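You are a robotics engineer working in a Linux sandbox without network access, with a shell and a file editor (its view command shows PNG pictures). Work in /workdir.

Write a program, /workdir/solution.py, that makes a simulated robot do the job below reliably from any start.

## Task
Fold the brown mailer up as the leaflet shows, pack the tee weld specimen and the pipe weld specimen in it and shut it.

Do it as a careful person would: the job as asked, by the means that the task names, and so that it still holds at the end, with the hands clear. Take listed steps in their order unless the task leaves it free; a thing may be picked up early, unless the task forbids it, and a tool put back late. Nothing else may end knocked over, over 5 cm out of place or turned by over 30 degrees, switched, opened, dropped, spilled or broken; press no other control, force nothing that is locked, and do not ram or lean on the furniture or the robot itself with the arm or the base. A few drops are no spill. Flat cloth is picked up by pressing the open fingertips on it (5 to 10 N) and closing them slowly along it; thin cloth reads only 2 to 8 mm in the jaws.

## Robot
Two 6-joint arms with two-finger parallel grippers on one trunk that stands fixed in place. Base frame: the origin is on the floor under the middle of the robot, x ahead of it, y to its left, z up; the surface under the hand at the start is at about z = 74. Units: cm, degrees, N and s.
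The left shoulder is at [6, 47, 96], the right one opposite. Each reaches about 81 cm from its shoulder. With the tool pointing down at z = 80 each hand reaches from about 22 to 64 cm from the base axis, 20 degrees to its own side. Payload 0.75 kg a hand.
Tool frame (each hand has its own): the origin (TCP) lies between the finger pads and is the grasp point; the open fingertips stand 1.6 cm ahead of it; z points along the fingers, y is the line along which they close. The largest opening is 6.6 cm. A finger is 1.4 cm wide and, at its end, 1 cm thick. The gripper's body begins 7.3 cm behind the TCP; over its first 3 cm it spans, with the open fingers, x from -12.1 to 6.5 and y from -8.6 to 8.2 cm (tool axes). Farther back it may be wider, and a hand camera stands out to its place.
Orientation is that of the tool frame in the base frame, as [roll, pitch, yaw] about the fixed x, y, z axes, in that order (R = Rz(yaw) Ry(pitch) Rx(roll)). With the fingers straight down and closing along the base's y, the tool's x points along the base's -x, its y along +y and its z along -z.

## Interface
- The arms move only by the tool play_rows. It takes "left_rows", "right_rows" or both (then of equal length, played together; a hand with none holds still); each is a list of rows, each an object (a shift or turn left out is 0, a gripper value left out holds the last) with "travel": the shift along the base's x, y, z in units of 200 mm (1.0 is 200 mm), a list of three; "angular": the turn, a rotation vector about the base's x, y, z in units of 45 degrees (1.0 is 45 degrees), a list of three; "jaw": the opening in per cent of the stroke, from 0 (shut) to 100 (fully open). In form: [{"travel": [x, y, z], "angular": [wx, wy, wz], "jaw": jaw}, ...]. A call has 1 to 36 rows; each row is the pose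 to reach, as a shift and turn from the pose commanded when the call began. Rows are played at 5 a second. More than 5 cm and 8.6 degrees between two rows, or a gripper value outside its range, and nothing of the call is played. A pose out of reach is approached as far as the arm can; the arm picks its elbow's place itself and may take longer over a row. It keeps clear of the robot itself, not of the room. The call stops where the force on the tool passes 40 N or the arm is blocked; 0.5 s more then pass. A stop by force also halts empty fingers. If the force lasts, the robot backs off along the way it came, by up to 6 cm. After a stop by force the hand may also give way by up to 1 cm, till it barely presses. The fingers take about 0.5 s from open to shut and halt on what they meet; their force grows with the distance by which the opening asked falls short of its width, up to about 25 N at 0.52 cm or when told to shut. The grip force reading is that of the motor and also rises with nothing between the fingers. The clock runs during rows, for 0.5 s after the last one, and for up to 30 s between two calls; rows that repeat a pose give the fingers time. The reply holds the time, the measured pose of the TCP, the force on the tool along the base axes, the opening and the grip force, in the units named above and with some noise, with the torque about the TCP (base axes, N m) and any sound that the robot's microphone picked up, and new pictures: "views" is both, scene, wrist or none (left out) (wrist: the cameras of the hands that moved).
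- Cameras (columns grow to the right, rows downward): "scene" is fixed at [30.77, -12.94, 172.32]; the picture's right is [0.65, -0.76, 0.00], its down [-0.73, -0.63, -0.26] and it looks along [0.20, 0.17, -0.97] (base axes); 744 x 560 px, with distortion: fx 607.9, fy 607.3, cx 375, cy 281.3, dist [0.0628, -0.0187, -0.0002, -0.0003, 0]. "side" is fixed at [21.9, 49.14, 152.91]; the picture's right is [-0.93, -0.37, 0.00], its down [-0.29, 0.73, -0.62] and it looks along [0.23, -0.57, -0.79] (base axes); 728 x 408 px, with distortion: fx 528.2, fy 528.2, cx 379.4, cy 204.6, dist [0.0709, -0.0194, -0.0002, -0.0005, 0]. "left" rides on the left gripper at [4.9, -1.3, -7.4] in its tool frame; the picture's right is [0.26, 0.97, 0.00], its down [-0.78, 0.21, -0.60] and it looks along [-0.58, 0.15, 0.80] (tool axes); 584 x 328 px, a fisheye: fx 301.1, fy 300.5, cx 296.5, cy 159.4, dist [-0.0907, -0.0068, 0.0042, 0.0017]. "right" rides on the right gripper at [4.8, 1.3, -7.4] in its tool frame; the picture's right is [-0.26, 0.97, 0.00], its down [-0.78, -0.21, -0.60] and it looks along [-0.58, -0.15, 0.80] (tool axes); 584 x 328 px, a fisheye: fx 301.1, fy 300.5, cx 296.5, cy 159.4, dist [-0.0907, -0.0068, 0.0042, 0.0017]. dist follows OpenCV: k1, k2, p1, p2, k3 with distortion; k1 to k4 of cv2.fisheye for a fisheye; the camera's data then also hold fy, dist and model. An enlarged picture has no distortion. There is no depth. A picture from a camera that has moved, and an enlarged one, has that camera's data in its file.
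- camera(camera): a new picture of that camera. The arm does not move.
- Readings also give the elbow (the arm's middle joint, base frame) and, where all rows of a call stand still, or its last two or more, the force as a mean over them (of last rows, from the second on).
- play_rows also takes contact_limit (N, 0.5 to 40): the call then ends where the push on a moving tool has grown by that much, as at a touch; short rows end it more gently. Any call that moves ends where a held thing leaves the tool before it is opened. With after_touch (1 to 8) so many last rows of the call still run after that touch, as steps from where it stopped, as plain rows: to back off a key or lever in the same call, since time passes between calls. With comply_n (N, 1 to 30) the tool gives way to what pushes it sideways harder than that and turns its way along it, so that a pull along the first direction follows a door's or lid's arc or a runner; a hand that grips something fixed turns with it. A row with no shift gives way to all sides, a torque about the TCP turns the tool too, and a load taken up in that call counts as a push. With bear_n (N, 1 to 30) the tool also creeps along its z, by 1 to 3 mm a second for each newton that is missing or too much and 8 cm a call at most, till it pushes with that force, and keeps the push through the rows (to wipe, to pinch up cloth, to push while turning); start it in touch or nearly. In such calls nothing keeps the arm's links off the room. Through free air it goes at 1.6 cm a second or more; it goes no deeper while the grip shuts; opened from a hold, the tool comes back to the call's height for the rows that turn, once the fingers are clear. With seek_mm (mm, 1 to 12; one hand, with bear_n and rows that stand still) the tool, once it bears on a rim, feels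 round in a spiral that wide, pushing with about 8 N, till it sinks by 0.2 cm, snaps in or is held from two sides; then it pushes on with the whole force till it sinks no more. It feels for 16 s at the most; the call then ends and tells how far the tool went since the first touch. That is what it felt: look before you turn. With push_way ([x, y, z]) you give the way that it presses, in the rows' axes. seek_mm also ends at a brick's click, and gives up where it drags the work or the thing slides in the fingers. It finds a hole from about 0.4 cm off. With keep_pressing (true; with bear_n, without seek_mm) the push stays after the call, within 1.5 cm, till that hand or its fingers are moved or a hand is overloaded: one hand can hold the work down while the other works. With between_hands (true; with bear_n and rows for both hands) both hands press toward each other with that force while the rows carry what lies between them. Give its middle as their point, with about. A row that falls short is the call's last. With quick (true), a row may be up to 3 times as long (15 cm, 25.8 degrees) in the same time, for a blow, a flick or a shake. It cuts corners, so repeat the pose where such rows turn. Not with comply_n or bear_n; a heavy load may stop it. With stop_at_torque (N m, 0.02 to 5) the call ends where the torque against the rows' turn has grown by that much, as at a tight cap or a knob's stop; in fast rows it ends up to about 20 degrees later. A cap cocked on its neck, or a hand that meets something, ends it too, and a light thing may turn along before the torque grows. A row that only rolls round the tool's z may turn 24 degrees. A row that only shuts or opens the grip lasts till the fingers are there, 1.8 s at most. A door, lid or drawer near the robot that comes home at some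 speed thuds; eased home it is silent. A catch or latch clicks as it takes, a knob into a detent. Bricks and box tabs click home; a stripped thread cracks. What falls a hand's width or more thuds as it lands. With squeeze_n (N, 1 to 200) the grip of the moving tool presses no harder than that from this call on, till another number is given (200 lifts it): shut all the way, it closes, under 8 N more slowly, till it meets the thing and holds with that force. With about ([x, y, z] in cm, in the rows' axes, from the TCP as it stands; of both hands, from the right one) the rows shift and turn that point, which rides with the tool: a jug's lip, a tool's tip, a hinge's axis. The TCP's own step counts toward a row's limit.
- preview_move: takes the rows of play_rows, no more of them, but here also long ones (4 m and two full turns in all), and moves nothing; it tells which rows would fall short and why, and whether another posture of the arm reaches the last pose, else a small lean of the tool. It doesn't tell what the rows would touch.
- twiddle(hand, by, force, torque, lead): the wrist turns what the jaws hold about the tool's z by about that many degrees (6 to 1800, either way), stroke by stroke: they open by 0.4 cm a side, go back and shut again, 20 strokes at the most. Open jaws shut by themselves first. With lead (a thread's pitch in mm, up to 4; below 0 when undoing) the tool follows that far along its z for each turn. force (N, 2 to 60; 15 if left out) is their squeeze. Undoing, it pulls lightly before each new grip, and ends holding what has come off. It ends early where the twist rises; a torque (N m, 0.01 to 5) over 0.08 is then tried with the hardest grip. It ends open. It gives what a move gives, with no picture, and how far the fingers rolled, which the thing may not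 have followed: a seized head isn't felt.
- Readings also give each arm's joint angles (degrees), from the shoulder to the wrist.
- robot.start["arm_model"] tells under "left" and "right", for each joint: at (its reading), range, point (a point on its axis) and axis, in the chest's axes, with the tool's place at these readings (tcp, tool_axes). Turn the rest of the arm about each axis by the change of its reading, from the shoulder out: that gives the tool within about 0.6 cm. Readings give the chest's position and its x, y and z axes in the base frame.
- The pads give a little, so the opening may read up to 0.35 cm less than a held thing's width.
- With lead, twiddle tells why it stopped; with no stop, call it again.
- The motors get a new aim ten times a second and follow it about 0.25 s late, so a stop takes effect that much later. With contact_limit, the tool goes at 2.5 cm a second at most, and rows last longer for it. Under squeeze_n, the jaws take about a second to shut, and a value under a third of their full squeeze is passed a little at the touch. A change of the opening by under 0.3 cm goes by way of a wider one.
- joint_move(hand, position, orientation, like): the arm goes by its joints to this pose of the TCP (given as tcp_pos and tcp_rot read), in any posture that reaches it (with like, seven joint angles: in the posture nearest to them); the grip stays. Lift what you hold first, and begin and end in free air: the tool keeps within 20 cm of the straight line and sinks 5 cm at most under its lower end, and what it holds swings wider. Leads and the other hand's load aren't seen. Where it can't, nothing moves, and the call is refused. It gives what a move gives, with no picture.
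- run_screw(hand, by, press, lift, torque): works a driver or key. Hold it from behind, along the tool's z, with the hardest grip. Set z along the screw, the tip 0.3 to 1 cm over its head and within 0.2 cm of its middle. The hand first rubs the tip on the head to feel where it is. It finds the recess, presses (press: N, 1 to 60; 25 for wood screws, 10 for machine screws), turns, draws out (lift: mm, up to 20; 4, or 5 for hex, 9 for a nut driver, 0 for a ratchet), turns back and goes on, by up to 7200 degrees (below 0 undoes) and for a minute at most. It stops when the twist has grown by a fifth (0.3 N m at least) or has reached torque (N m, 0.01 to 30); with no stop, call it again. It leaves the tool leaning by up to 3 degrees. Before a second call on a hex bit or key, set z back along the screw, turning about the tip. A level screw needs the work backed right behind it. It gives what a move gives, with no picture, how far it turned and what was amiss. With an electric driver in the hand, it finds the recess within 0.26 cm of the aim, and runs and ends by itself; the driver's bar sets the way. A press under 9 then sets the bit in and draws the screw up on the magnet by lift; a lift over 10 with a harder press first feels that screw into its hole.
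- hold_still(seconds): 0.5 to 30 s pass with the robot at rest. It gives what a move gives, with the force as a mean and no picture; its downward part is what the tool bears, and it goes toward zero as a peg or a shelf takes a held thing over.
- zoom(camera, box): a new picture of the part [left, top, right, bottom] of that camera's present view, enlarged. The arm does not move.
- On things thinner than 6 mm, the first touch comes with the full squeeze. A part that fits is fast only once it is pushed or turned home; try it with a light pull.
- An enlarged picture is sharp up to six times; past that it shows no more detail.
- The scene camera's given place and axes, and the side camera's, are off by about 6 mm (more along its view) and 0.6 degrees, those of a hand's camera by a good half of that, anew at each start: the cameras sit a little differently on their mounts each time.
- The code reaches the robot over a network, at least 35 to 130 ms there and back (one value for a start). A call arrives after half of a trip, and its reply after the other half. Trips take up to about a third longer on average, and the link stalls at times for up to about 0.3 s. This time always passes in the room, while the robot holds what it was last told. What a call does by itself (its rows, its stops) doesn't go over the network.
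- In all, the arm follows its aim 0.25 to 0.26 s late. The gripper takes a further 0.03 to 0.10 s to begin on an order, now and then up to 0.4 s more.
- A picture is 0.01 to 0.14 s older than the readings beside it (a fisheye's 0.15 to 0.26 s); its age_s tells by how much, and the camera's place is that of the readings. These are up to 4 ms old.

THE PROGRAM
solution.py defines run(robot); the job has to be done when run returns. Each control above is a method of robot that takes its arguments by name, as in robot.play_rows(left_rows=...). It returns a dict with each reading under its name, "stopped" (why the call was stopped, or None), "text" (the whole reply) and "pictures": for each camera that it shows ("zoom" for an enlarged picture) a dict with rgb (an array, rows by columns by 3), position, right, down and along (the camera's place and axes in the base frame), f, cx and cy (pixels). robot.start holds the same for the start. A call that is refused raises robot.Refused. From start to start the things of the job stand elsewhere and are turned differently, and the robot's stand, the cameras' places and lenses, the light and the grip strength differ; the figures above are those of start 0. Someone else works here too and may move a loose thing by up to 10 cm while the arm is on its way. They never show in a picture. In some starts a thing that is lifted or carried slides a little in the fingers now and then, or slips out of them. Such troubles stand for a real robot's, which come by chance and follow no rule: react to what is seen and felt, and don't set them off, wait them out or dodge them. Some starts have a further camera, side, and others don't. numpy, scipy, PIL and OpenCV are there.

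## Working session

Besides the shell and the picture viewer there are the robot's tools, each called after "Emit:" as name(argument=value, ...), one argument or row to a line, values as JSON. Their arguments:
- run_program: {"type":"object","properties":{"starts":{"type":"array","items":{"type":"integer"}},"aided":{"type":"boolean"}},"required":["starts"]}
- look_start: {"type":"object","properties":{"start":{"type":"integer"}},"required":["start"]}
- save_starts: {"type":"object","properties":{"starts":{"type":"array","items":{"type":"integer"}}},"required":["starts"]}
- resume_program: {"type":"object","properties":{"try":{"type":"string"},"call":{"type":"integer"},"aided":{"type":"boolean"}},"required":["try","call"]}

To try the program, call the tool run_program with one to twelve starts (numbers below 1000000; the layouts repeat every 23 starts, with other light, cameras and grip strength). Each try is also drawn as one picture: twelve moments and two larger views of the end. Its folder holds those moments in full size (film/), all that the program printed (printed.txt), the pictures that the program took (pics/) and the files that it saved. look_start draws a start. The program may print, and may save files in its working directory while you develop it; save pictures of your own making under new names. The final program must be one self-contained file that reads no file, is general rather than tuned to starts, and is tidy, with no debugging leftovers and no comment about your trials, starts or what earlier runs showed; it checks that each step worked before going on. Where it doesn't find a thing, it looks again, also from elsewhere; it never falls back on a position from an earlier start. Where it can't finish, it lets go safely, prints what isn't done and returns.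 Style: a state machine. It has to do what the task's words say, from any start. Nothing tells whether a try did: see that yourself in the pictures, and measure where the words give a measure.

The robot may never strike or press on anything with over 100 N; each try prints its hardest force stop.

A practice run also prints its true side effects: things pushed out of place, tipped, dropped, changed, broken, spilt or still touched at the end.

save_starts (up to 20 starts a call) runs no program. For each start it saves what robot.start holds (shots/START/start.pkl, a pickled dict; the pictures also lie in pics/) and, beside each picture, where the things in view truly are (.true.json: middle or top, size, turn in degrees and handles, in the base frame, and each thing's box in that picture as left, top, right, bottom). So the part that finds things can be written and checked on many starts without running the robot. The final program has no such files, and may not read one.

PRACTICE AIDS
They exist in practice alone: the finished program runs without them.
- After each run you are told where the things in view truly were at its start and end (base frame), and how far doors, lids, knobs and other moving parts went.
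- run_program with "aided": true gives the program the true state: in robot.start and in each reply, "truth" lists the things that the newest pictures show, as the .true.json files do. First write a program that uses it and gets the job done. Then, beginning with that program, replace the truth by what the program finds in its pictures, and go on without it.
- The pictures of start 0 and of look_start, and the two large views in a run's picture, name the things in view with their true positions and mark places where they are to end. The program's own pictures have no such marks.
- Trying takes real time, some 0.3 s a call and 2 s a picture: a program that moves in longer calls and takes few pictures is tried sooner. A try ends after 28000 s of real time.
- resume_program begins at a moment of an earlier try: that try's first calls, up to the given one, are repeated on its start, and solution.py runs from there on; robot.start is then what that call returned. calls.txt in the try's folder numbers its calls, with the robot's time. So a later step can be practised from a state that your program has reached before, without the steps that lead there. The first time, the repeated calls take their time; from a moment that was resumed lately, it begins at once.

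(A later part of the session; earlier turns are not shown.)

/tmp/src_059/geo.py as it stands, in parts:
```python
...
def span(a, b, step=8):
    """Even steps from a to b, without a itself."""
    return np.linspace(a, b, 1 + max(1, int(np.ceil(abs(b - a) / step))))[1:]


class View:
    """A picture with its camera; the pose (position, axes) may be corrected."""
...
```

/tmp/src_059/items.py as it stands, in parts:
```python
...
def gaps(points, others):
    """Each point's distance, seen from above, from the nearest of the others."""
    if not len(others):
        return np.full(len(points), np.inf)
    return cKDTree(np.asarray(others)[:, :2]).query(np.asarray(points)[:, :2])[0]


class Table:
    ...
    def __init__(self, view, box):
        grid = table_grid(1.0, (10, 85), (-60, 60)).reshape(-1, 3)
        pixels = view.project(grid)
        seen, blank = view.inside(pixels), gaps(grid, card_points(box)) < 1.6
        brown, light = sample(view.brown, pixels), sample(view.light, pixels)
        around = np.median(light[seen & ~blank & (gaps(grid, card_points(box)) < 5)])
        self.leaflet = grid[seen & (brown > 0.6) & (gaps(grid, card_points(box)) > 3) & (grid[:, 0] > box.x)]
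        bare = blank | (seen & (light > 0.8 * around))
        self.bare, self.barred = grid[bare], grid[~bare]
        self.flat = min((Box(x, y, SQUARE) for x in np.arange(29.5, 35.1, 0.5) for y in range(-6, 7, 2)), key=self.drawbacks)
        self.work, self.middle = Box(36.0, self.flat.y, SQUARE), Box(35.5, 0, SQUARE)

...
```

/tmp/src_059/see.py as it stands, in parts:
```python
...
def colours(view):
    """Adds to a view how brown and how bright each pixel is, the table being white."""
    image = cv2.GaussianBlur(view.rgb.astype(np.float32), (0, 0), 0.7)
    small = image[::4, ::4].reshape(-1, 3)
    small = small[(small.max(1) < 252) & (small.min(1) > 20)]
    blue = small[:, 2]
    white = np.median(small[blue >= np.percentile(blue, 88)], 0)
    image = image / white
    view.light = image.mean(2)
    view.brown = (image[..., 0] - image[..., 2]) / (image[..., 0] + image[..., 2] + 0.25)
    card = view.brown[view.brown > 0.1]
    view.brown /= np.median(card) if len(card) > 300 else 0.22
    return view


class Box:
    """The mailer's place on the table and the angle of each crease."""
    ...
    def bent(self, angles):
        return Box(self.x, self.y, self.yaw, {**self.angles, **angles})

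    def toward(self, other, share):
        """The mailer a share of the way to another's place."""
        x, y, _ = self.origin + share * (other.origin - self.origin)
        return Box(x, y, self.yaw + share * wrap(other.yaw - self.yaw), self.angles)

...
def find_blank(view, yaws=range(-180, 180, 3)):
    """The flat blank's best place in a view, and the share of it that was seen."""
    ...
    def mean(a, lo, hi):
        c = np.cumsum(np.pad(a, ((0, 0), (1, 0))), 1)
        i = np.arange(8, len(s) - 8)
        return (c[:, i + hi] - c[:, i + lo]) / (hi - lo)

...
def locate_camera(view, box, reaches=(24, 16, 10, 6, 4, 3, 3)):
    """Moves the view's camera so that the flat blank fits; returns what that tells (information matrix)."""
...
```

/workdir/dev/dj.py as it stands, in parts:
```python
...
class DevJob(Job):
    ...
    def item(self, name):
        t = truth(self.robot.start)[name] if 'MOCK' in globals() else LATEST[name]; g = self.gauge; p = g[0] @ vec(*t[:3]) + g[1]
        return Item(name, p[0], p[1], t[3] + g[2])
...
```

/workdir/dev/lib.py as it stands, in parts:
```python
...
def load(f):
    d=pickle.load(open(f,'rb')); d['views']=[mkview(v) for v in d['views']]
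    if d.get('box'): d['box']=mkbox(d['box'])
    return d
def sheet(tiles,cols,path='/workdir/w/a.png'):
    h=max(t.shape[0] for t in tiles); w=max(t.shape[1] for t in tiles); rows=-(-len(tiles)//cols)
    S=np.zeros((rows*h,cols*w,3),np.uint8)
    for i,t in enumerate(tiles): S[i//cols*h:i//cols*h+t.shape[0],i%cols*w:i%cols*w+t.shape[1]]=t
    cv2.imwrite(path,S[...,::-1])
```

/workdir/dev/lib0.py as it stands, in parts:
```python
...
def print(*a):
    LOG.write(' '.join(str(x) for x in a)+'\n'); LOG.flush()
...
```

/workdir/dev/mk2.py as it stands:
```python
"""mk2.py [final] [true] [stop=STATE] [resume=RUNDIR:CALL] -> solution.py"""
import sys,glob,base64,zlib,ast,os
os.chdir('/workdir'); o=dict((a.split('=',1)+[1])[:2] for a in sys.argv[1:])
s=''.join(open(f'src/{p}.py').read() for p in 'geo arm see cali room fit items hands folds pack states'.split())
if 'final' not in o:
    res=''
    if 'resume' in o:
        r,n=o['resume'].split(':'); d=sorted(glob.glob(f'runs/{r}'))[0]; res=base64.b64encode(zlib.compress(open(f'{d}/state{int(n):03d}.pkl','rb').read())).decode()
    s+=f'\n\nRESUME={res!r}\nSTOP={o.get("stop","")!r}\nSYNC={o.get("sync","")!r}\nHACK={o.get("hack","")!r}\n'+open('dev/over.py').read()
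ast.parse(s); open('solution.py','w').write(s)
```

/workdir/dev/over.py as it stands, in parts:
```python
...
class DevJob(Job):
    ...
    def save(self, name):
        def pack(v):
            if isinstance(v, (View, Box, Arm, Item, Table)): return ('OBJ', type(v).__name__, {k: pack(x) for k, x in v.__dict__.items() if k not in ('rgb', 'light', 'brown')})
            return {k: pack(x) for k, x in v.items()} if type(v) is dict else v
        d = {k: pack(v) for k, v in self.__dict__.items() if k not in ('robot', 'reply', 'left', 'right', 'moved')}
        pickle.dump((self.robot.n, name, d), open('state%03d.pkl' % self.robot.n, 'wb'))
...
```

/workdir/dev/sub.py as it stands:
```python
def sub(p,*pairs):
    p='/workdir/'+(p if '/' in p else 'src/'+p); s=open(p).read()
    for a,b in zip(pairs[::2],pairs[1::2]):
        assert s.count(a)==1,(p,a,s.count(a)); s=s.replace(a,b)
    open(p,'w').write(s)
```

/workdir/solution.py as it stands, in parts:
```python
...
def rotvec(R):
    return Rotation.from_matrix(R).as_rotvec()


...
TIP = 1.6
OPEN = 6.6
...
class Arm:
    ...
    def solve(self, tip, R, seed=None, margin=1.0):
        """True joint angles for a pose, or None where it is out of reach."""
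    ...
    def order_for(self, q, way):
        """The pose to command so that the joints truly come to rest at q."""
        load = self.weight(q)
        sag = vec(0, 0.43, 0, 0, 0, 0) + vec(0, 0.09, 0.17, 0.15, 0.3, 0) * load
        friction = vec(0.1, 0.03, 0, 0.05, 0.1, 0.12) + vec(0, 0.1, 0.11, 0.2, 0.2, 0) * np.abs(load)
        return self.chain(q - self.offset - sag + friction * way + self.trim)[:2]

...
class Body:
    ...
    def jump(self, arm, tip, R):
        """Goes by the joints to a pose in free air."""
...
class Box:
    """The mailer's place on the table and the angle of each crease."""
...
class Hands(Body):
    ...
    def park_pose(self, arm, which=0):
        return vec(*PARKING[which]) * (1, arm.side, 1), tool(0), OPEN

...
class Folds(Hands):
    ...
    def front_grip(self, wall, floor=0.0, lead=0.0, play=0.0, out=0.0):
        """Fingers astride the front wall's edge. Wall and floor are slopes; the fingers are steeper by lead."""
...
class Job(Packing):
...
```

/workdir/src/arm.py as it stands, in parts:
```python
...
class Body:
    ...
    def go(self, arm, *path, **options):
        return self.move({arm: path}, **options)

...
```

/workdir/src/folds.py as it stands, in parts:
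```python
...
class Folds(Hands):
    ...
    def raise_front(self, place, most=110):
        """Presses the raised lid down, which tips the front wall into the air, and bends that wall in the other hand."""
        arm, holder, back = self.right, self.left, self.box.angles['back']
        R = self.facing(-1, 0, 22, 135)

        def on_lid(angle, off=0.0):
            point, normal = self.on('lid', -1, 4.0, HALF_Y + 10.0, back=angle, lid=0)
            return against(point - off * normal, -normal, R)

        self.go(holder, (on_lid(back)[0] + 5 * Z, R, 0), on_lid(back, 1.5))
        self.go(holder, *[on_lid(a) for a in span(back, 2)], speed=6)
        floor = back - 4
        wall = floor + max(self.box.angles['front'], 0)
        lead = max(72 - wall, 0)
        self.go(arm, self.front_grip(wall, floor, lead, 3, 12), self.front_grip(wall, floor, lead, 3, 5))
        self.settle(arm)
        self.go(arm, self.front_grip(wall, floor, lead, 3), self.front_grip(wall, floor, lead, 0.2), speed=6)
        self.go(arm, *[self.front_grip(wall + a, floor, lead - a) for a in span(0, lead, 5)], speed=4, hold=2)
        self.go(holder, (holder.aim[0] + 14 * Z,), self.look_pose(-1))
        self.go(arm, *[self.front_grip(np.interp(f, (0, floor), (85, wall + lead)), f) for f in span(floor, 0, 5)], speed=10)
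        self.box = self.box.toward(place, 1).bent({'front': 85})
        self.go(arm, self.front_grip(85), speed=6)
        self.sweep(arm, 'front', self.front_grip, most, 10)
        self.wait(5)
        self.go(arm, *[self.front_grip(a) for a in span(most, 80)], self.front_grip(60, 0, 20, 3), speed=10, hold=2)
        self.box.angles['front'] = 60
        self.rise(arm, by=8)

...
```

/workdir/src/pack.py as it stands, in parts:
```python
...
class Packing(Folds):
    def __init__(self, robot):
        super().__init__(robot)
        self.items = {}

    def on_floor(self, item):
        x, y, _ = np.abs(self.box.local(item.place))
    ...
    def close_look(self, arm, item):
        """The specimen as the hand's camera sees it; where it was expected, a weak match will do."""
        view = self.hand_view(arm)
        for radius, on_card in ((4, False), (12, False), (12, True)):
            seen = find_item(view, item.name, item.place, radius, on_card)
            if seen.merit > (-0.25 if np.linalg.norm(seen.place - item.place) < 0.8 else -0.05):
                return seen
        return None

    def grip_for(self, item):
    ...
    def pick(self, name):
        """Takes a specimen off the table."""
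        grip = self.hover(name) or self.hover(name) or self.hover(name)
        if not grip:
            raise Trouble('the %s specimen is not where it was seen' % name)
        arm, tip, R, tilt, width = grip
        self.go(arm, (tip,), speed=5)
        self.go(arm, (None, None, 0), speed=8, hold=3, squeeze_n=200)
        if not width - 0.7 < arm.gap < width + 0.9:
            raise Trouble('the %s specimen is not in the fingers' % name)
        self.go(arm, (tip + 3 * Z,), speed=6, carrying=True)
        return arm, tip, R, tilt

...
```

```bash
cd /workdir && python3 - <<'E'
import pickle
n,name,d=pickle.load(open('runs/069_start139/state190.pkl','rb'))
a=d['arms']['right'][2]; print(a['offset'], d['table'][2]['flat'])
s=''.join(open(f'src/{p}.py').read() for p in 'geo arm see cali room fit items hands folds pack states'.split())
s+='''
def run(robot):
    j=Job(robot); arm=j.right
    j.jump(j.left,*j.park_pose(j.left)[:2])
    arm.offset=np.array(%r)
    j.box=Box(34,-0.7,-90)
    j.jump(arm,*j.front_grip(36,36,36,3,12)[:2])
    shown=0
    for yaw in (-85,-95):
      for args in ((36,36,36,3),(36,36,44,1.5),(36,36,50,1),(72,36),(80,36),(78,18),(85,18),(85,0),(90,0)):
        rows=[]; xs=np.arange(33,24,-0.5); p0,R0=arm.order; q=arm.aim_q
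        for x in xs:
            j.box=Box(x,-0.7,yaw); tip,R,jaw=j.front_grip(*args); q=arm.solve(tip,R,q)
            if q is None: q=arm.aim_q; break
            p,R=arm.order_for(q,arm.way)
            rows.append(dict(travel=((p-TIP*R[:,2]-p0+TIP*R0[:,2])/20).tolist(),angular=(np.degrees(rotvec(R@R0.T))/45).tolist(),jaw=100*jaw/OPEN))
        t=robot.preview_move(right_rows=rows)['text']
        if not shown: print(t[:600]); shown=1
        m=re.search(r'rows? (\\d+)',t)
        print(yaw,args,len(rows),xs[int(m.group(1))-1] if m else None, t[:0])
'''%(a['offset'].round(2).tolist(),)
open('solution.py','w').write(s)
E
```

```text
[-1.19161718  0.32843502 -0.21201513  2.30373505  1.50371456  1.91501968] ('OBJ', 'Box', {'x': np.float64(29.5), 'y': 0, 'yaw': -90.0, 'angles': {'floor': 0.0, 'front': 0.0, 'back': 0.0, 'lid': 0.0, 'tuck': 0.0, 'fearR': 0.0, 'bearR': 0.0, 'wingR': 0.0, 'outerR': 0.0, 'topR': 0.0, 'innerR': 0.0, 'fearL': 0.0, 'bearL': 0.0, 'wingL': 0.0, 'outerL': 0.0, 'topL': 0.0, 'innerL': 0.0}})
```

Emit:
run_program(
  starts=[139],
  aided=true,
)

```text
start 139: the program ran to its end; ended at 8 s after 20 calls; force stops 0; side effects: none; picture: runs/074_start139/film.png
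truly, at the start (base frame, cm): brown mailer middle [26.6, -9.1, 74.1], turned -60.0 degrees; tee weld specimen middle [42.5, -25.8, 74.8], turned -11.0 degrees; brown mailer inside top [26.9, -8.9, 74.3], turned -60.0 degrees; pipe weld specimen middle [40.9, 13.0, 74.8], turned -51.0 degrees; brown mailer left lid wing middle [35.2, 8.0, 74.1], turned to 0.0 degrees (shut 90.0, open 0.0); brown mailer left back ear middle [27.8, 4.7, 74.1], turned to 0.0 degrees (shut 90.0, open 0.0); brown mailer lid middle [40.4, -1.0, 74.1], turned to -0.0 degrees (shut 90.0, open 0.0); brown mailer back wall middle [33.6, -5.0, 74.1], turned to -0.0 degrees (shut 90.0, open 0.0); brown mailer tuck flap middle [46.9, 2.9, 74.1], turned to -0.0 degrees (shut 90.0, open 0.0); brown mailer left outer wall middle [20.4, 1.6, 74.1], turned to -0.0 degrees (shut 90.0, open 0.0); brown mailer left wall top middle [18.7, 4.4, 74.1], turned to -0.0 degrees (shut 90.0, open 0.0); brown mailer right inner wall middle [36.0, -25.3, 74.1], turned to -0.0 degrees (shut 90.0, open 0.0); brown mailer right lid wing middle [45.7, -9.9, 74.1], turned to 0.0 degrees (shut 90.0, open 0.0); brown mailer left inner wall middle [17.1, 7.2, 74.1], turned to -0.0 degrees (shut 90.0, open 0.0); brown mailer right wall top middle [34.4, -22.5, 74.1], turned to -0.0 degrees (shut 90.0, open 0.0); brown mailer right back ear middle [39.1, -14.7, 74.1], turned to 0.0 degrees (shut 90.0, open 0.0)
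truly, at the end (base frame, cm): brown mailer middle [26.6, -9.1, 74.1], turned -60.0 degrees; tee weld specimen middle [42.5, -25.8, 74.8], turned -11.0 degrees; brown mailer inside top [26.9, -8.9, 74.3], turned -60.0 degrees; pipe weld specimen middle [40.9, 13.0, 74.8], turned -51.0 degrees; brown mailer left outer wall middle [20.4, 1.6, 74.1], turned to -0.0 degrees (shut 90.0, open 0.0); brown mailer front wall middle [19.6, -13.1, 74.1], turned to 0.0 degrees (shut 90.0, open 0.0); brown mailer back wall middle [33.6, -5.0, 74.1], turned to -0.0 degrees (shut 90.0, open 0.0); brown mailer left back ear middle [27.8, 4.7, 74.1], turned to 0.0 degrees (shut 90.0, open 0.0); brown mailer left wall top middle [18.7, 4.4, 74.1], turned to -0.0 degrees (shut 90.0, open 0.0); brown mailer left inner wall middle [17.1, 7.2, 74.1], turned to -0.0 degrees (shut 90.0, open 0.0); brown mailer right outer wall middle [32.8, -19.7, 74.1], turned to -0.0 degrees (shut 90.0, open 0.0); brown mailer lid middle [40.4, -1.0, 74.1], turned to -0.0 degrees (shut 90.0, open 0.0); brown mailer right front ear middle [25.4, -22.8, 74.1], turned to -0.0 degrees (shut 90.0, open 0.0); brown mailer right back ear middle [39.1, -14.7, 74.1], turned to 0.0 degrees (shut 90.0, open 0.0); brown mailer left lid wing middle [35.2, 8.0, 74.1], turned to 0.0 degrees (shut 90.0, open 0.0); brown mailer right wall top middle [34.4, -22.5, 74.1], turned to -0.0 degrees (shut 90.0, open 0.0)
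truly, parts that move: brown mailer left lid wing turns from 90 (shut) to 0 (open) degrees: 0 at the start, 0 to 0 on the way, 0 at the end; brown mailer left back ear turns from 90 (shut) to 0 (open) degrees: 0 at the start, 0 to 0 on the way, 0 at the end; brown mailer lid turns from 90 (shut) to 0 (open) degrees: -0 at the start, -0 to -0 on the way, -0 at the end; brown mailer back wall turns from 90 (shut) to 0 (open) degrees: -0 at the start, -0 to -0 on the way, -0 at the end; brown mailer tuck flap turns from 90 (shut) to 0 (open) degrees: -0 at the start, -0 to -0 on the way, -0 at the end; brown mailer left outer wall turns from 90 (shut) to 0 (open) degrees: -0 at the start, -0 to -0 on the way, -0 at the end; brown mailer left wall top turns from 90 (shut) to 0 (open) degrees: -0 at the start, -0 to -0 on the way, -0 at the end; brown mailer right inner wall turns from 90 (shut) to 0 (open) degrees: -0 at the start, -0 to -0 on the way, -0 at the end
right hand would fall short: row 7, 8, 9, 10, 11, 12, 13, 14, 15, 16, 17, 18 (row 7: the arm would meet the robot's body; short by 0.3 cm and 0.0 degrees; no clear posture reaches the last pose from here)
-85 (36, 36, 36, 3) 18 30.0 
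-85 (36, 36, 44, 1.5) 18 28.0 
-85 (36, 36, 50, 1) 18 27.5 
-85 (72, 36) 18 26.0 
-85 (80, 36) 18 25.0 
-85 (78, 18) 18 29.0 
-85 (85, 18) 18 27.5 
-85 (85, 0) 18 29.5 
-85 (90, 0) 18 28.5 
-95 (36, 36, 36, 3) 18 30.5 
-95 (36, 36, 44, 1.5) 18 29.0 
-95 (36, 36, 50, 1) 18 28.5 
-95 (72, 36) 18 26.5 
-95 (80, 36) 18 26.0 
-95 (78, 18) 18 29.5 
-95 (85, 18) 18 29.0 
-95 (85, 0) 18 30.0 
-95 (90, 0) 18 29.0
```

```bash
cd /workdir && python3 - <<'E'
exec(open('dev/sub.py').read())
sub('see.py','''    image = image / white
    view.light''','''    raw, image = image, image / white
    view.light''',
'''    view.brown /= np.median(card) if len(card) > 300 else 0.22
''','''    view.brown /= np.median(card) if len(card) > 300 else 0.22
    yellow = (image[..., 1] / (image[..., 2] + 0.01) - 1) / 0.13
    if np.mean((raw[..., 1] > 248) & (yellow > 0.5)) > 0.01:            # overexposed card is pale yellow
        view.brown = np.where(raw[..., 0] > 245, np.minimum(yellow, 1), view.brown)
''')
sub('folds.py','''        lead = max(72 - wall, 0)
''','''        lead = max(np.interp(self.box.x, (29.5, 31.5), (84, 72)) - wall, 0)        # steeper near the trunk
''','''        self.go(arm, *[self.front_grip(np.interp(f, (0, floor), (85, wall + lead)), f) for f in span(floor, 0, 5)], speed=10)
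        self.box = self.box.toward(place, 1).bent({'front': 85})
        self.go(arm, self.front_grip(85), speed=6)
''','''        start, path = self.box.bent({'front': 85}), []
        for f in span(floor, 0, 5):
            self.box = start.toward(place, 1 - f / floor)
            path.append(self.front_grip(np.interp(f, (0, floor), (85, wall + lead)), f))
        self.go(arm, *path, speed=8)
''')
sub('items.py','np.arange(29.5, 35.1, 0.5)','np.arange(30, 35.1, 0.5)')
E
cat > /tmp/t.py <<'E'
exec(open('/workdir/dev/lib.py').read())
import json
from PIL import Image
def pic(f):
    d=json.load(open(f[:-3]+'json')); d=d.get('camera',d) if isinstance(d.get('camera'),dict) else d
    d['rgb']=np.asarray(Image.open(f).convert('RGB')); return d
fs=sorted(glob.glob('/workdir/runs/069_start143/pics/0[1-4]*_left.png'))[:10]
print(list(pic(fs[0])))
box=Box(39,-1.8,-52); tiles=[]
for f in fs:
    v=colours(View(pic(f))); tiles.append(np.dstack([np.clip(v.brown*200,0,255).astype(np.uint8)]*3)[::2,::2])
    seen,share=find_blank(v,box.yaw+np.arange(-9,10,3)); D=box.R@seen.R.T
    v.position,v.axes=box.origin+D@(v.position-seen.origin),D@v.axes
    i=locate_camera(v,box); print(f[-12:],round(share,2),i is not None,getattr(v,'misfit',None),getattr(v,'count',None))
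sheet(tiles,5)
E
python3 /tmp/t.py
```

```text
['position', 'right', 'down', 'along', 'f', 'cx', 'cy', 'fy', 'dist', 'model', 'age_s', 'rgb']
010_left.png 0.79 True 0.21404909465878924 241
013_left.png 0.41 True 0.30340959302429643 215
017_left.png 0.6 True 0.2843800205958804 286
021_left.png 0.54 True 0.1970766494965617 170
024_left.png 0.15 True 0.29725353900783485 173
028_left.png 0.54 True 0.37843593588738644 156
032_left.png 0.26 True 0.3309558196116429 198
035_left.png 0.76 True 0.22037982120746125 214
039_left.png 0.66 True 0.23580119474785227 208
043_left.png 0.64 True 0.2640979856869342 205
```

View /workdir/w/a.png

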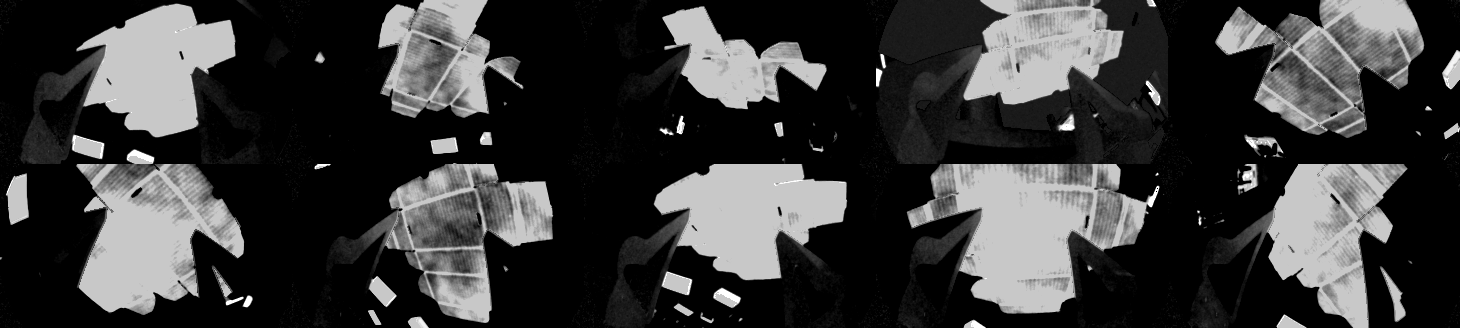

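```bash
cd /workdir && python3 - <<'E'
exec(open('dev/sub.py').read())
sub('see.py','''    yellow = (image[..., 1] / (image[..., 2] + 0.01) - 1) / 0.13
''','''    yellow = (raw[..., 1] / (raw[..., 2] + 1) / max(np.median(small[:, 1] / blue), 1) - 1) / 0.12
''')
E
python3 /tmp/t.py; cat > /tmp/t2.py <<'E'
import glob,cv2,numpy as np,re
from PIL import Image
worst={}
for d in ['069_start143','066_start117','065_start114','057_start36','057_start38','066_start120','066_start122','065_start93','069_start145']+[x.split('/')[-1] for x in glob.glob('runs/*start63')[-1:]]:
    for f in sorted(glob.glob(f'runs/{d}/pics/*.png'))[::2]:
        raw=cv2.GaussianBlur(np.asarray(Image.open(f).convert('RGB')).astype(np.float32),(0,0),.7)
        small=raw[::4,::4].reshape(-1,3); small=small[(small.max(1)<252)&(small.min(1)>20)]
        y=(raw[...,1]/(raw[...,2]+1)/max(np.median(small[:,1]/small[:,2]),1)-1)/.12
        k=(d,f.split('_')[-1]); worst[k]=max(worst.get(k,(0,'')),(np.mean((raw[...,1]>248)&(y>.5)),f[-14:]))
for k,v in worst.items():
    if v[0]>0.0005: print(k,'%.4f'%v[0],v[1])
E
python3 /tmp/t2.py
```

```text
['position', 'right', 'down', 'along', 'f', 'cx', 'cy', 'fy', 'dist', 'model', 'age_s', 'rgb']
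010_left.png 0.8 True 0.20671917014640243 241
013_left.png 0.68 True 0.32238284638028825 237
017_left.png 0.63 True 0.21322282212016794 283
021_left.png 0.5 True 0.1847047708265604 165
024_left.png 0.66 True 0.24421587126773747 213
028_left.png 0.61 True 0.27003349910578767 167
032_left.png 0.78 True 0.2999265210138912 245
035_left.png 0.76 True 0.20173768491702904 213
039_left.png 0.73 True 0.24686145098188692 210
043_left.png 0.68 True 0.15342472642865412 204
('069_start143', 'left.png') 0.4164 s/039_left.png
```

```bash
cd /workdir && python3 - <<'E'
exec(open('dev/sub.py').read())
sub('pack.py','''        self.items = {}
''','''        self.items = {}
        self.unseen = []                            # places where a hand's camera has failed to show a specimen
''','''        """The specimen as the hand's camera sees it; where it was expected, a weak match will do."""
''','''        """The specimen as the hand's camera sees it; where it was expected, a weak match will do.

        If the scene camera has found it again where the hand's camera showed nothing, that place is taken.
        """
''','''                return seen
        return None
''','''                return seen
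        return item if gaps([item.place], self.unseen)[0] < 1 else None
''','''        if not grip:
''','''        if not grip:
            self.unseen.append(self.items[name].place)
''')
E
grep -n "INSIDE\|CLOSE\|FOUND" runs/069_start146/log.txt | cut -c1-200; python3 -c "
from PIL import Image
Image.open('runs/069_start146/film.png').crop((0,550,1280,1000)).save('w/a.png')"; grep -n -A22 ">> folding the back wall #235" runs/069_start146/log.txt | cut -c1-190
```

```text
12:CLOSE #78 tee(39.8 -31.9 20) m0.12 err(0.2 0.3 1)
14:CLOSE #81 tee(39.8 -32.0 20) m0.04 err(0.2 0.2 1)
27:CLOSE #94 pipe(69.8 18.5 0) m0.18 err(0.1 0.2 0)
29:CLOSE #97 pipe(69.7 18.5 0) m0.17 err(0.0 0.2 0)
266:CLOSE #431 tee(43.8 -47.9 22) m0.10 err(0.3 0.5 2)
268:CLOSE #434 tee(43.8 -48.0 22) m-0.05 err(0.3 0.4 2)
279:INSIDE #453 tee(35.0 -3.2 270) m0.22 err(0.2 -0.0 1)
285:CLOSE #461 pipe(52.4 22.9 0) m0.17 err(0.3 -0.1 0)
287:CLOSE #464 pipe(52.4 22.9 0) m0.11 err(0.3 -0.1 0)
298:INSIDE #482 tee(34.9 -3.0 270) m0.25 err(0.1 0.1 1) pipe(35.2 3.5 0) m0.32 err(0.0 0.0 0)
123:>> folding the back wall #235 t440
124-  hold_flap #236 t448 l[-17.9 -0.1 12.] e[-0.1 -0.1 -0.] g6.6 |
125-  press #237 t450 l[-17.9 0. 1.5] e[-0.1 0. 0.2] g6.6 |
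126-  press #241 t455 l[-17.8 0.4 0.4] e[0.4 0.4 0.9] g6.6 |
127-  set_back #242 t460 r[6.1 20.3 7.4] e[-0.1 -0.3 -0.2] g0.0 (l F[-2. -3. 17.] e[0.4 0.4 0.9]) |
128-  set_back.sweep #243 t465 r[6.2 -4. 14.2] e[-0. 0.3 0.1] g0.0 | box(33.4 -3.0 74.3 -100 2) lid=6 back=108 outerL=-2
129-  set_back #244 t469 r[6.5 3. 4.8] e[0.3 0.1 0.2] g0.0 | lid=1 wingR=13 back=77
130-  set_back.sweep #245 t472 r[6.7 2. 3.1] e[0.5 1.1 0.4] g0.0 | wingR=6 back=83
131-  set_back #246 t472 r[6.6 1.8 2.3] e[0.4 1.2 0.4] g0.0 |
132-  set_back #247 t474 r[6.7 1.6 1.6] e[0.5 1.3 0.4] g0.0 | box(33.0 -2.9 74.3 -101 2) back=79
133-  set_back.sweep #249 t493 r[6.3 6.1 4.5] e[0.1 -0.2 -0.1] g0.0 | box(32.5 -2.7 75.5 -102 7) wingR=9 back=55 outerL=3
134-  set_back #250 t495 r[21. 0.2 9.9] e[-0. 0.2 -0.1] g0.0 | box(32.6 -2.7 74.3 -102 2) wingR=6 outerL=-2
135-  set_back.rise #251 t497 l[-18.1 0.1 11.4] e[0.1 0.1 -0.1] g6.6 | box(32.8 -2.6 74.2 -101 0) outerL=0
136-  look.travel #252 t503 r[21.9 -4.4 19.] e[-0.1 0.1 -0.] g6.6 l[-21.9 -4.2 19.2] e[0.1 0.3 0.2] g6.6 |
137-  look.travel #257 t512 r[19.8 -0.2 22.] e[-0.2 -0.2 -0.] g6.6 l[-20.2 0.2 22.1] e[-0.2 0.2 0.1] g6.6 |
138-LOOK #261 q[0.43, 0.42, 0.47, 0.45] (32.7 -2.8 -101) floor=0 back=53 | err fearR+27 fearL+31
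139-!! not reached: folding the back wall
140->> sliding #261 t513
141-  hold_wall #262 t526 l[-2. -5.3 7.6] e[0. 0. -0.] g4.0 | back=51
142-  hold_wall #264 t530 l[-2. -5.3 3.1] e[0. 0. -0.1] g0.6 | box(32.5 -2.5 74.1 -101 0) front=91
143-  hold_wall #265 t532 l[-2. -5.2 3.1] e[0. 0.1 -0.] g0.2 | box(32.9 -2.6 74.2 -101 0) back=48 front=86
144-  slide #266 t534 l[-2. -5.4 3.1] e[0. -0.1 0.] g0.2 | box(36.0 -3.8 74.2 -90 0)
145-  leave_wall #267 t538 l[-1.7 -5.3 14.3] e[0.3 0. 0.2] g4.0 |
```

View /workdir/w/a.png

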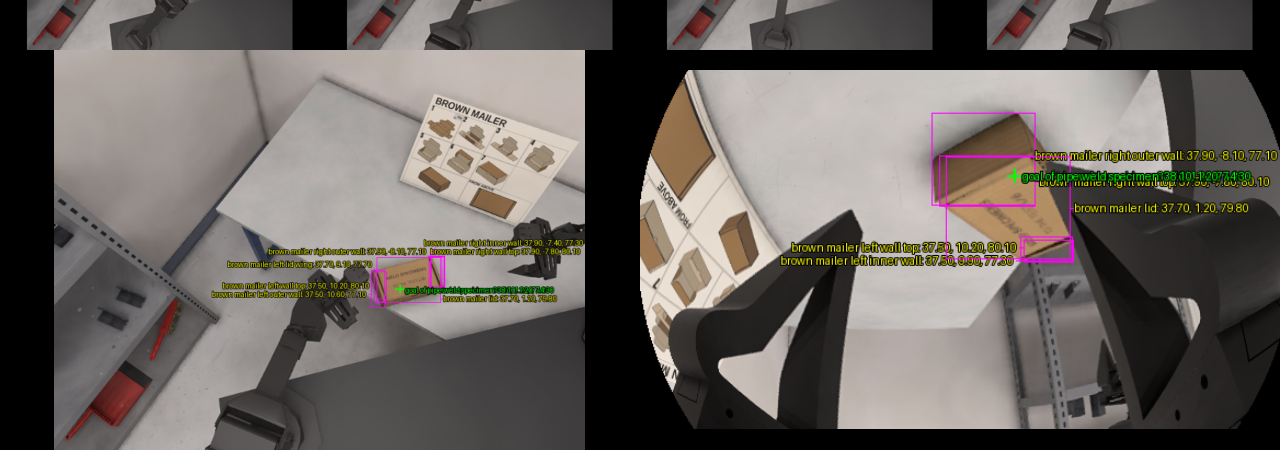

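```bash
cd /workdir && python3 dev/mk2.py && OMP_NUM_THREADS=1 python3 dev/mock.py 14 14 2>&1 | tail -2; grep -c '!!' w/mock14/log.txt; tail -1 w/mock14/log.txt
```

```text
calls 439 pictures 76 time 892
2
== DONE t862 {'lid': -0.0, 'tuck': None, 'front': -0.0, 'back': -0.0}
```

Emit:
run_program(
  starts=[143,139,204,202,209,231,232,29,215,4,6,249],
  aided=true,
)

```text
start 143: the program ran to its end; ended at 1221 s after 528 calls; force stops 0; side effects: none; picture: runs/075_start143/film.png
truly, at the start (base frame, cm): brown mailer middle [39.0, -1.8, 74.1], turned -52.0 degrees; tee weld specimen middle [63.0, -19.3, 74.8], turned -164.0 degrees; brown mailer inside top [39.3, -1.6, 74.3], turned -52.0 degrees; pipe weld specimen middle [54.4, 22.1, 74.8], turned 105.0 degrees; monitor power key middle [54.2, -69.4, 102.2], slid to -0.0 (shut 0.0, open 0.2); brown mailer left back ear middle [38.2, 11.9, 74.1], turned to 0.0 degrees (shut 90.0, open 0.0); brown mailer left lid wing middle [45.1, 16.3, 74.1], turned to 0.0 degrees (shut 90.0, open 0.0); brown mailer left wall top middle [29.3, 10.4, 74.1], turned to -0.0 degrees (shut 90.0, open 0.0); brown mailer left outer wall middle [31.3, 7.8, 74.1], turned to -0.0 degrees (shut 90.0, open 0.0); brown mailer left inner wall middle [27.3, 12.9, 74.1], turned to -0.0 degrees (shut 90.0, open 0.0); brown mailer back wall middle [45.3, 3.2, 74.1], turned to -0.0 degrees (shut 90.0, open 0.0); brown mailer lid middle [51.5, 8.2, 74.1], turned to -0.0 degrees (shut 90.0, open 0.0); brown mailer left front ear middle [25.8, 2.0, 74.1], turned to -0.0 degrees (shut 90.0, open 0.0); brown mailer tuck flap middle [57.5, 12.9, 74.1], turned to -0.0 degrees (shut 90.0, open 0.0); screen lift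 column middle [46.3, -99.7, 93.3], slid to -0.0 (shut -5.0, open 15.0); brown mailer front wall middle [32.7, -6.8, 74.1], turned to 0.0 degrees (shut 90.0, open 0.0)
truly, at the end (base frame, cm): brown mailer middle [37.7, 0.4, 74.1], turned -87.0 degrees; tee weld specimen middle [37.9, -2.6, 75.1], turned 93.0 degrees; brown mailer inside top [38.1, 0.4, 74.3], turned -87.0 degrees; pipe weld specimen middle [36.6, 3.3, 75.1], turned 93.0 degrees; brown mailer left wall top middle [37.2, 9.4, 80.1], turned to 80.9 degrees (shut 90.0, open 0.0); brown mailer right wall top middle [38.2, -8.6, 80.1], turned to 82.7 degrees (shut 90.0, open 0.0); brown mailer left outer wall middle [37.2, 9.7, 77.1], turned to 89.6 degrees (shut 90.0, open 0.0); brown mailer left front ear middle [34.3, 9.2, 77.0], turned to 89.4 degrees (shut 90.0, open 0.0); brown mailer left inner wall middle [37.2, 9.0, 77.3], turned to 98.3 degrees (shut 90.0, open 0.0); brown mailer left lid wing middle [37.4, 8.1, 77.7], turned to 101.9 degrees (shut 90.0, open 0.0); brown mailer right front ear middle [35.2, -8.8, 77.0], turned to 89.4 degrees (shut 90.0, open 0.0); brown mailer left back ear middle [40.0, 9.5, 76.9], turned to 89.5 degrees (shut 90.0, open 0.0); brown mailer right outer wall middle [38.2, -9.0, 77.1], turned to 89.6 degrees (shut 90.0, open 0.0); brown mailer right inner wall middle [38.2, -8.3, 77.3], turned to 96.6 degrees (shut 90.0, open 0.0); brown mailer right lid wing middle [38.2, -7.8, 77.7], turned to 91.4 degrees (shut 90.0, open 0.0); brown mailer right back ear middle [41.0, -8.5, 76.9], turned to 89.5 degrees (shut 90.0, open 0.0)
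truly, parts that move: monitor power key slides from 0 (shut) to 2 (open) mm: -0 at the start, -0 to -0 on the way, -0 at the end; brown mailer left back ear turns from 90 (shut) to 0 (open) degrees: 0 at the start, -33.1 to 150.6 on the way, 89.5 at the end; brown mailer left lid wing turns from 90 (shut) to 0 (open) degrees: 0 at the start, 0 to 172 on the way, 101.9 at the end; brown mailer left wall top turns from 90 (shut) to 0 (open) degrees: -0 at the start, -1 to 99.1 on the way, 80.9 at the end; brown mailer left outer wall turns from 90 (shut) to 0 (open) degrees: -0 at the start, -1.3 to 90.4 on the way, 89.6 at the end; brown mailer left inner wall turns from 90 (shut) to 0 (open) degrees: -0 at the start, -0 to 101.9 on the way, 98.3 at the end; brown mailer back wall turns from 90 (shut) to 0 (open) degrees: -0 at the start, -0 to 149.5 on the way, 91.2 at the end; brown mailer lid turns from 90 (shut) to 0 (open) degrees: -0 at the start, -2.1 to 91.4 on the way, 91.4 at the end

start 139: the program ran to its end; ended at 1405 s after 625 calls; force stops 0; side effects: none; picture: runs/075_start139/film.png
truly, at the start (base frame, cm): brown mailer middle [26.6, -9.1, 74.1], turned -60.0 degrees; tee weld specimen middle [42.5, -25.8, 74.8], turned -11.0 degrees; brown mailer inside top [26.9, -8.9, 74.3], turned -60.0 degrees; pipe weld specimen middle [40.9, 13.0, 74.8], turned -51.0 degrees; brown mailer left lid wing middle [35.2, 8.0, 74.1], turned to 0.0 degrees (shut 90.0, open 0.0); brown mailer left back ear middle [27.8, 4.7, 74.1], turned to 0.0 degrees (shut 90.0, open 0.0); brown mailer lid middle [40.4, -1.0, 74.1], turned to -0.0 degrees (shut 90.0, open 0.0); brown mailer back wall middle [33.6, -5.0, 74.1], turned to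 -0.0 degrees (shut 90.0, open 0.0); brown mailer tuck flap middle [46.9, 2.9, 74.1], turned to -0.0 degrees (shut 90.0, open 0.0); brown mailer left outer wall middle [20.4, 1.6, 74.1], turned to -0.0 degrees (shut 90.0, open 0.0); brown mailer left wall top middle [18.7, 4.4, 74.1], turned to -0.0 degrees (shut 90.0, open 0.0); brown mailer right inner wall middle [36.0, -25.3, 74.1], turned to -0.0 degrees (shut 90.0, open 0.0); brown mailer right lid wing middle [45.7, -9.9, 74.1], turned to 0.0 degrees (shut 90.0, open 0.0); brown mailer left inner wall middle [17.1, 7.2, 74.1], turned to -0.0 degrees (shut 90.0, open 0.0); brown mailer right wall top middle [34.4, -22.5, 74.1], turned to -0.0 degrees (shut 90.0, open 0.0); brown mailer right back ear middle [39.1, -14.7, 74.1], turned to 0.0 degrees (shut 90.0, open 0.0)
truly, at the end (base frame, cm): brown mailer middle [41.9, 4.0, 74.1], turned -67.0 degrees; tee weld specimen middle [41.6, -0.6, 75.1], turned -66.0 degrees; brown mailer inside top [42.3, 4.1, 74.3], turned -67.0 degrees; pipe weld specimen middle [39.2, 7.4, 75.1], turned 166.0 degrees; brown mailer left lid wing middle [38.6, 11.2, 81.2], turned to 98.1 degrees (shut 90.0, open 0.0); brown mailer left wall top middle [38.5, 12.3, 80.1], turned to 83.3 degrees (shut 90.0, open 0.0); brown mailer tuck flap middle [36.8, 1.8, 84.9], turned to 55.9 degrees (shut 90.0, open 0.0); brown mailer right lid wing middle [44.7, -3.3, 81.2], turned to 101.6 degrees (shut 90.0, open 0.0); brown mailer left outer wall middle [38.3, 12.6, 77.1], turned to 89.6 degrees (shut 90.0, open 0.0); brown mailer right wall top middle [45.4, -4.3, 80.1], turned to 82.9 degrees (shut 90.0, open 0.0); brown mailer left back ear middle [41.1, 13.4, 76.9], turned to 89.5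 degrees (shut 90.0, open 0.0); brown mailer left inner wall middle [38.6, 12.0, 77.3], turned to 95.9 degrees (shut 90.0, open 0.0); brown mailer right front ear middle [42.8, -5.4, 76.9], turned to 89.5 degrees (shut 90.0, open 0.0); brown mailer lid middle [42.8, 4.4, 82.9], turned to 53.4 degrees (shut 90.0, open 0.0); brown mailer right outer wall middle [45.6, -4.6, 77.1], turned to 89.6 degrees (shut 90.0, open 0.0); brown mailer right inner wall middle [45.3, -4.0, 77.3], turned to 96.3 degrees (shut 90.0, open 0.0)
truly, parts that move: brown mailer left lid wing turns from 90 (shut) to 0 (open) degrees: 0 at the start, 0 to 166.2 on the way, 98.1 at the end; brown mailer left back ear turns from 90 (shut) to 0 (open) degrees: 0 at the start, -27.8 to 145.3 on the way, 89.5 at the end; brown mailer lid turns from 90 (shut) to 0 (open) degrees: -0 at the start, -0.4 to 86.7 on the way, 53.4 at the end; brown mailer back wall turns from 90 (shut) to 0 (open) degrees: -0 at the start, -0 to 148.1 on the way, 91.3 at the end; brown mailer tuck flap turns from 90 (shut) to 0 (open) degrees: -0 at the start, -0.8 to 115.6 on the way, 55.9 at the end; brown mailer left outer wall turns from 90 (shut) to 0 (open) degrees: -0 at the start, -0.1 to 90.4 on the way, 89.6 at the end; brown mailer left wall top turns from 90 (shut) to 0 (open) degrees: -0 at the start, -0.8 to 98.1 on the way, 83.3 at the end; brown mailer right inner wall turns from 90 (shut) to 0 (open) degrees: -0 at the start, -0 to 106.4 on the way, 96.3 at the end

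start 204: the program ran to its end; ended at 1117 s after 486 calls; force stops 0; side effects: none; picture: runs/075_start204/film.png
truly, at the start (base frame, cm): brown mailer middle [33.4, -0.6, 74.1], turned -79.0 degrees; tee weld specimen middle [50.9, -30.0, 74.8], turned -18.0 degrees; brown mailer inside top [33.8, -0.5, 74.3], turned -79.0 degrees; pipe weld specimen middle [54.5, 23.5, 74.8], turned 116.0 degrees; brown mailer right wall top middle [36.5, -15.9, 74.1], turned to -0.0 degrees (shut 90.0, open 0.0); brown mailer right inner wall middle [37.1, -19.0, 74.1], turned to -0.0 degrees (shut 90.0, open 0.0); brown mailer right outer wall middle [35.8, -12.6, 74.1], turned to -0.0 degrees (shut 90.0, open 0.0); brown mailer right back ear middle [43.4, -10.0, 74.1], turned to 0.0 degrees (shut 90.0, open 0.0); brown mailer right front ear middle [27.8, -13.2, 74.1], turned to -0.0 degrees (shut 90.0, open 0.0); brown mailer right lid wing middle [51.2, -7.5, 74.1], turned to 0.0 degrees (shut 90.0, open 0.0); brown mailer back wall middle [41.3, 1.0, 74.1], turned to -0.0 degrees (shut 90.0, open 0.0); brown mailer left outer wall middle [30.9, 11.5, 74.1], turned to -0.0 degrees (shut 90.0, open 0.0); brown mailer front wall middle [25.5, -2.2, 74.1], turned to 0.0 degrees (shut 90.0, open 0.0); brown mailer left wall top middle [30.3, 14.7, 74.1], turned to -0.0 degrees (shut 90.0, open 0.0); brown mailer left back ear middle [38.9, 12.0, 74.1], turned to 0.0 degrees (shut 90.0, open 0.0); brown mailer left inner wall middle [29.6, 17.8, 74.1], turned to -0.0 degrees (shut 90.0, open 0.0)
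truly, at the end (base frame, cm): brown mailer middle [36.8, 0.9, 74.1], turned -90.0 degrees; tee weld specimen middle [36.2, -2.3, 75.1], turned -89.0 degrees; brown mailer inside top [37.2, 0.9, 74.3], turned -90.0 degrees; pipe weld specimen middle [36.1, 4.1, 75.1], turned 101.0 degrees; brown mailer left wall top middle [36.9, 9.9, 80.1], turned to 84.7 degrees (shut 90.0, open 0.0); brown mailer right wall top middle [36.8, -8.1, 80.1], turned to 84.2 degrees (shut 90.0, open 0.0); brown mailer left front ear middle [33.9, 9.9, 77.0], turned to 89.4 degrees (shut 90.0, open 0.0); brown mailer left outer wall middle [36.9, 10.3, 77.1], turned to 89.5 degrees (shut 90.0, open 0.0); brown mailer left inner wall middle [36.9, 9.6, 77.2], turned to 94.6 degrees (shut 90.0, open 0.0); brown mailer right front ear middle [33.9, -8.1, 77.0], turned to 89.4 degrees (shut 90.0, open 0.0); brown mailer left lid wing middle [37.0, 8.7, 77.7], turned to 100.6 degrees (shut 90.0, open 0.0); brown mailer right outer wall middle [36.8, -8.4, 77.1], turned to 89.6 degrees (shut 90.0, open 0.0); brown mailer right inner wall middle [36.8, -7.7, 77.3], turned to 95.1 degrees (shut 90.0, open 0.0); brown mailer right lid wing middle [37.0, -6.9, 77.7], turned to 98.9 degrees (shut 90.0, open 0.0); brown mailer left back ear middle [39.7, 9.9, 76.9], turned to 89.5 degrees (shut 90.0, open 0.0); brown mailer right back ear middle [39.7, -8.1, 76.9], turned to 89.5 degrees (shut 90.0, open 0.0)
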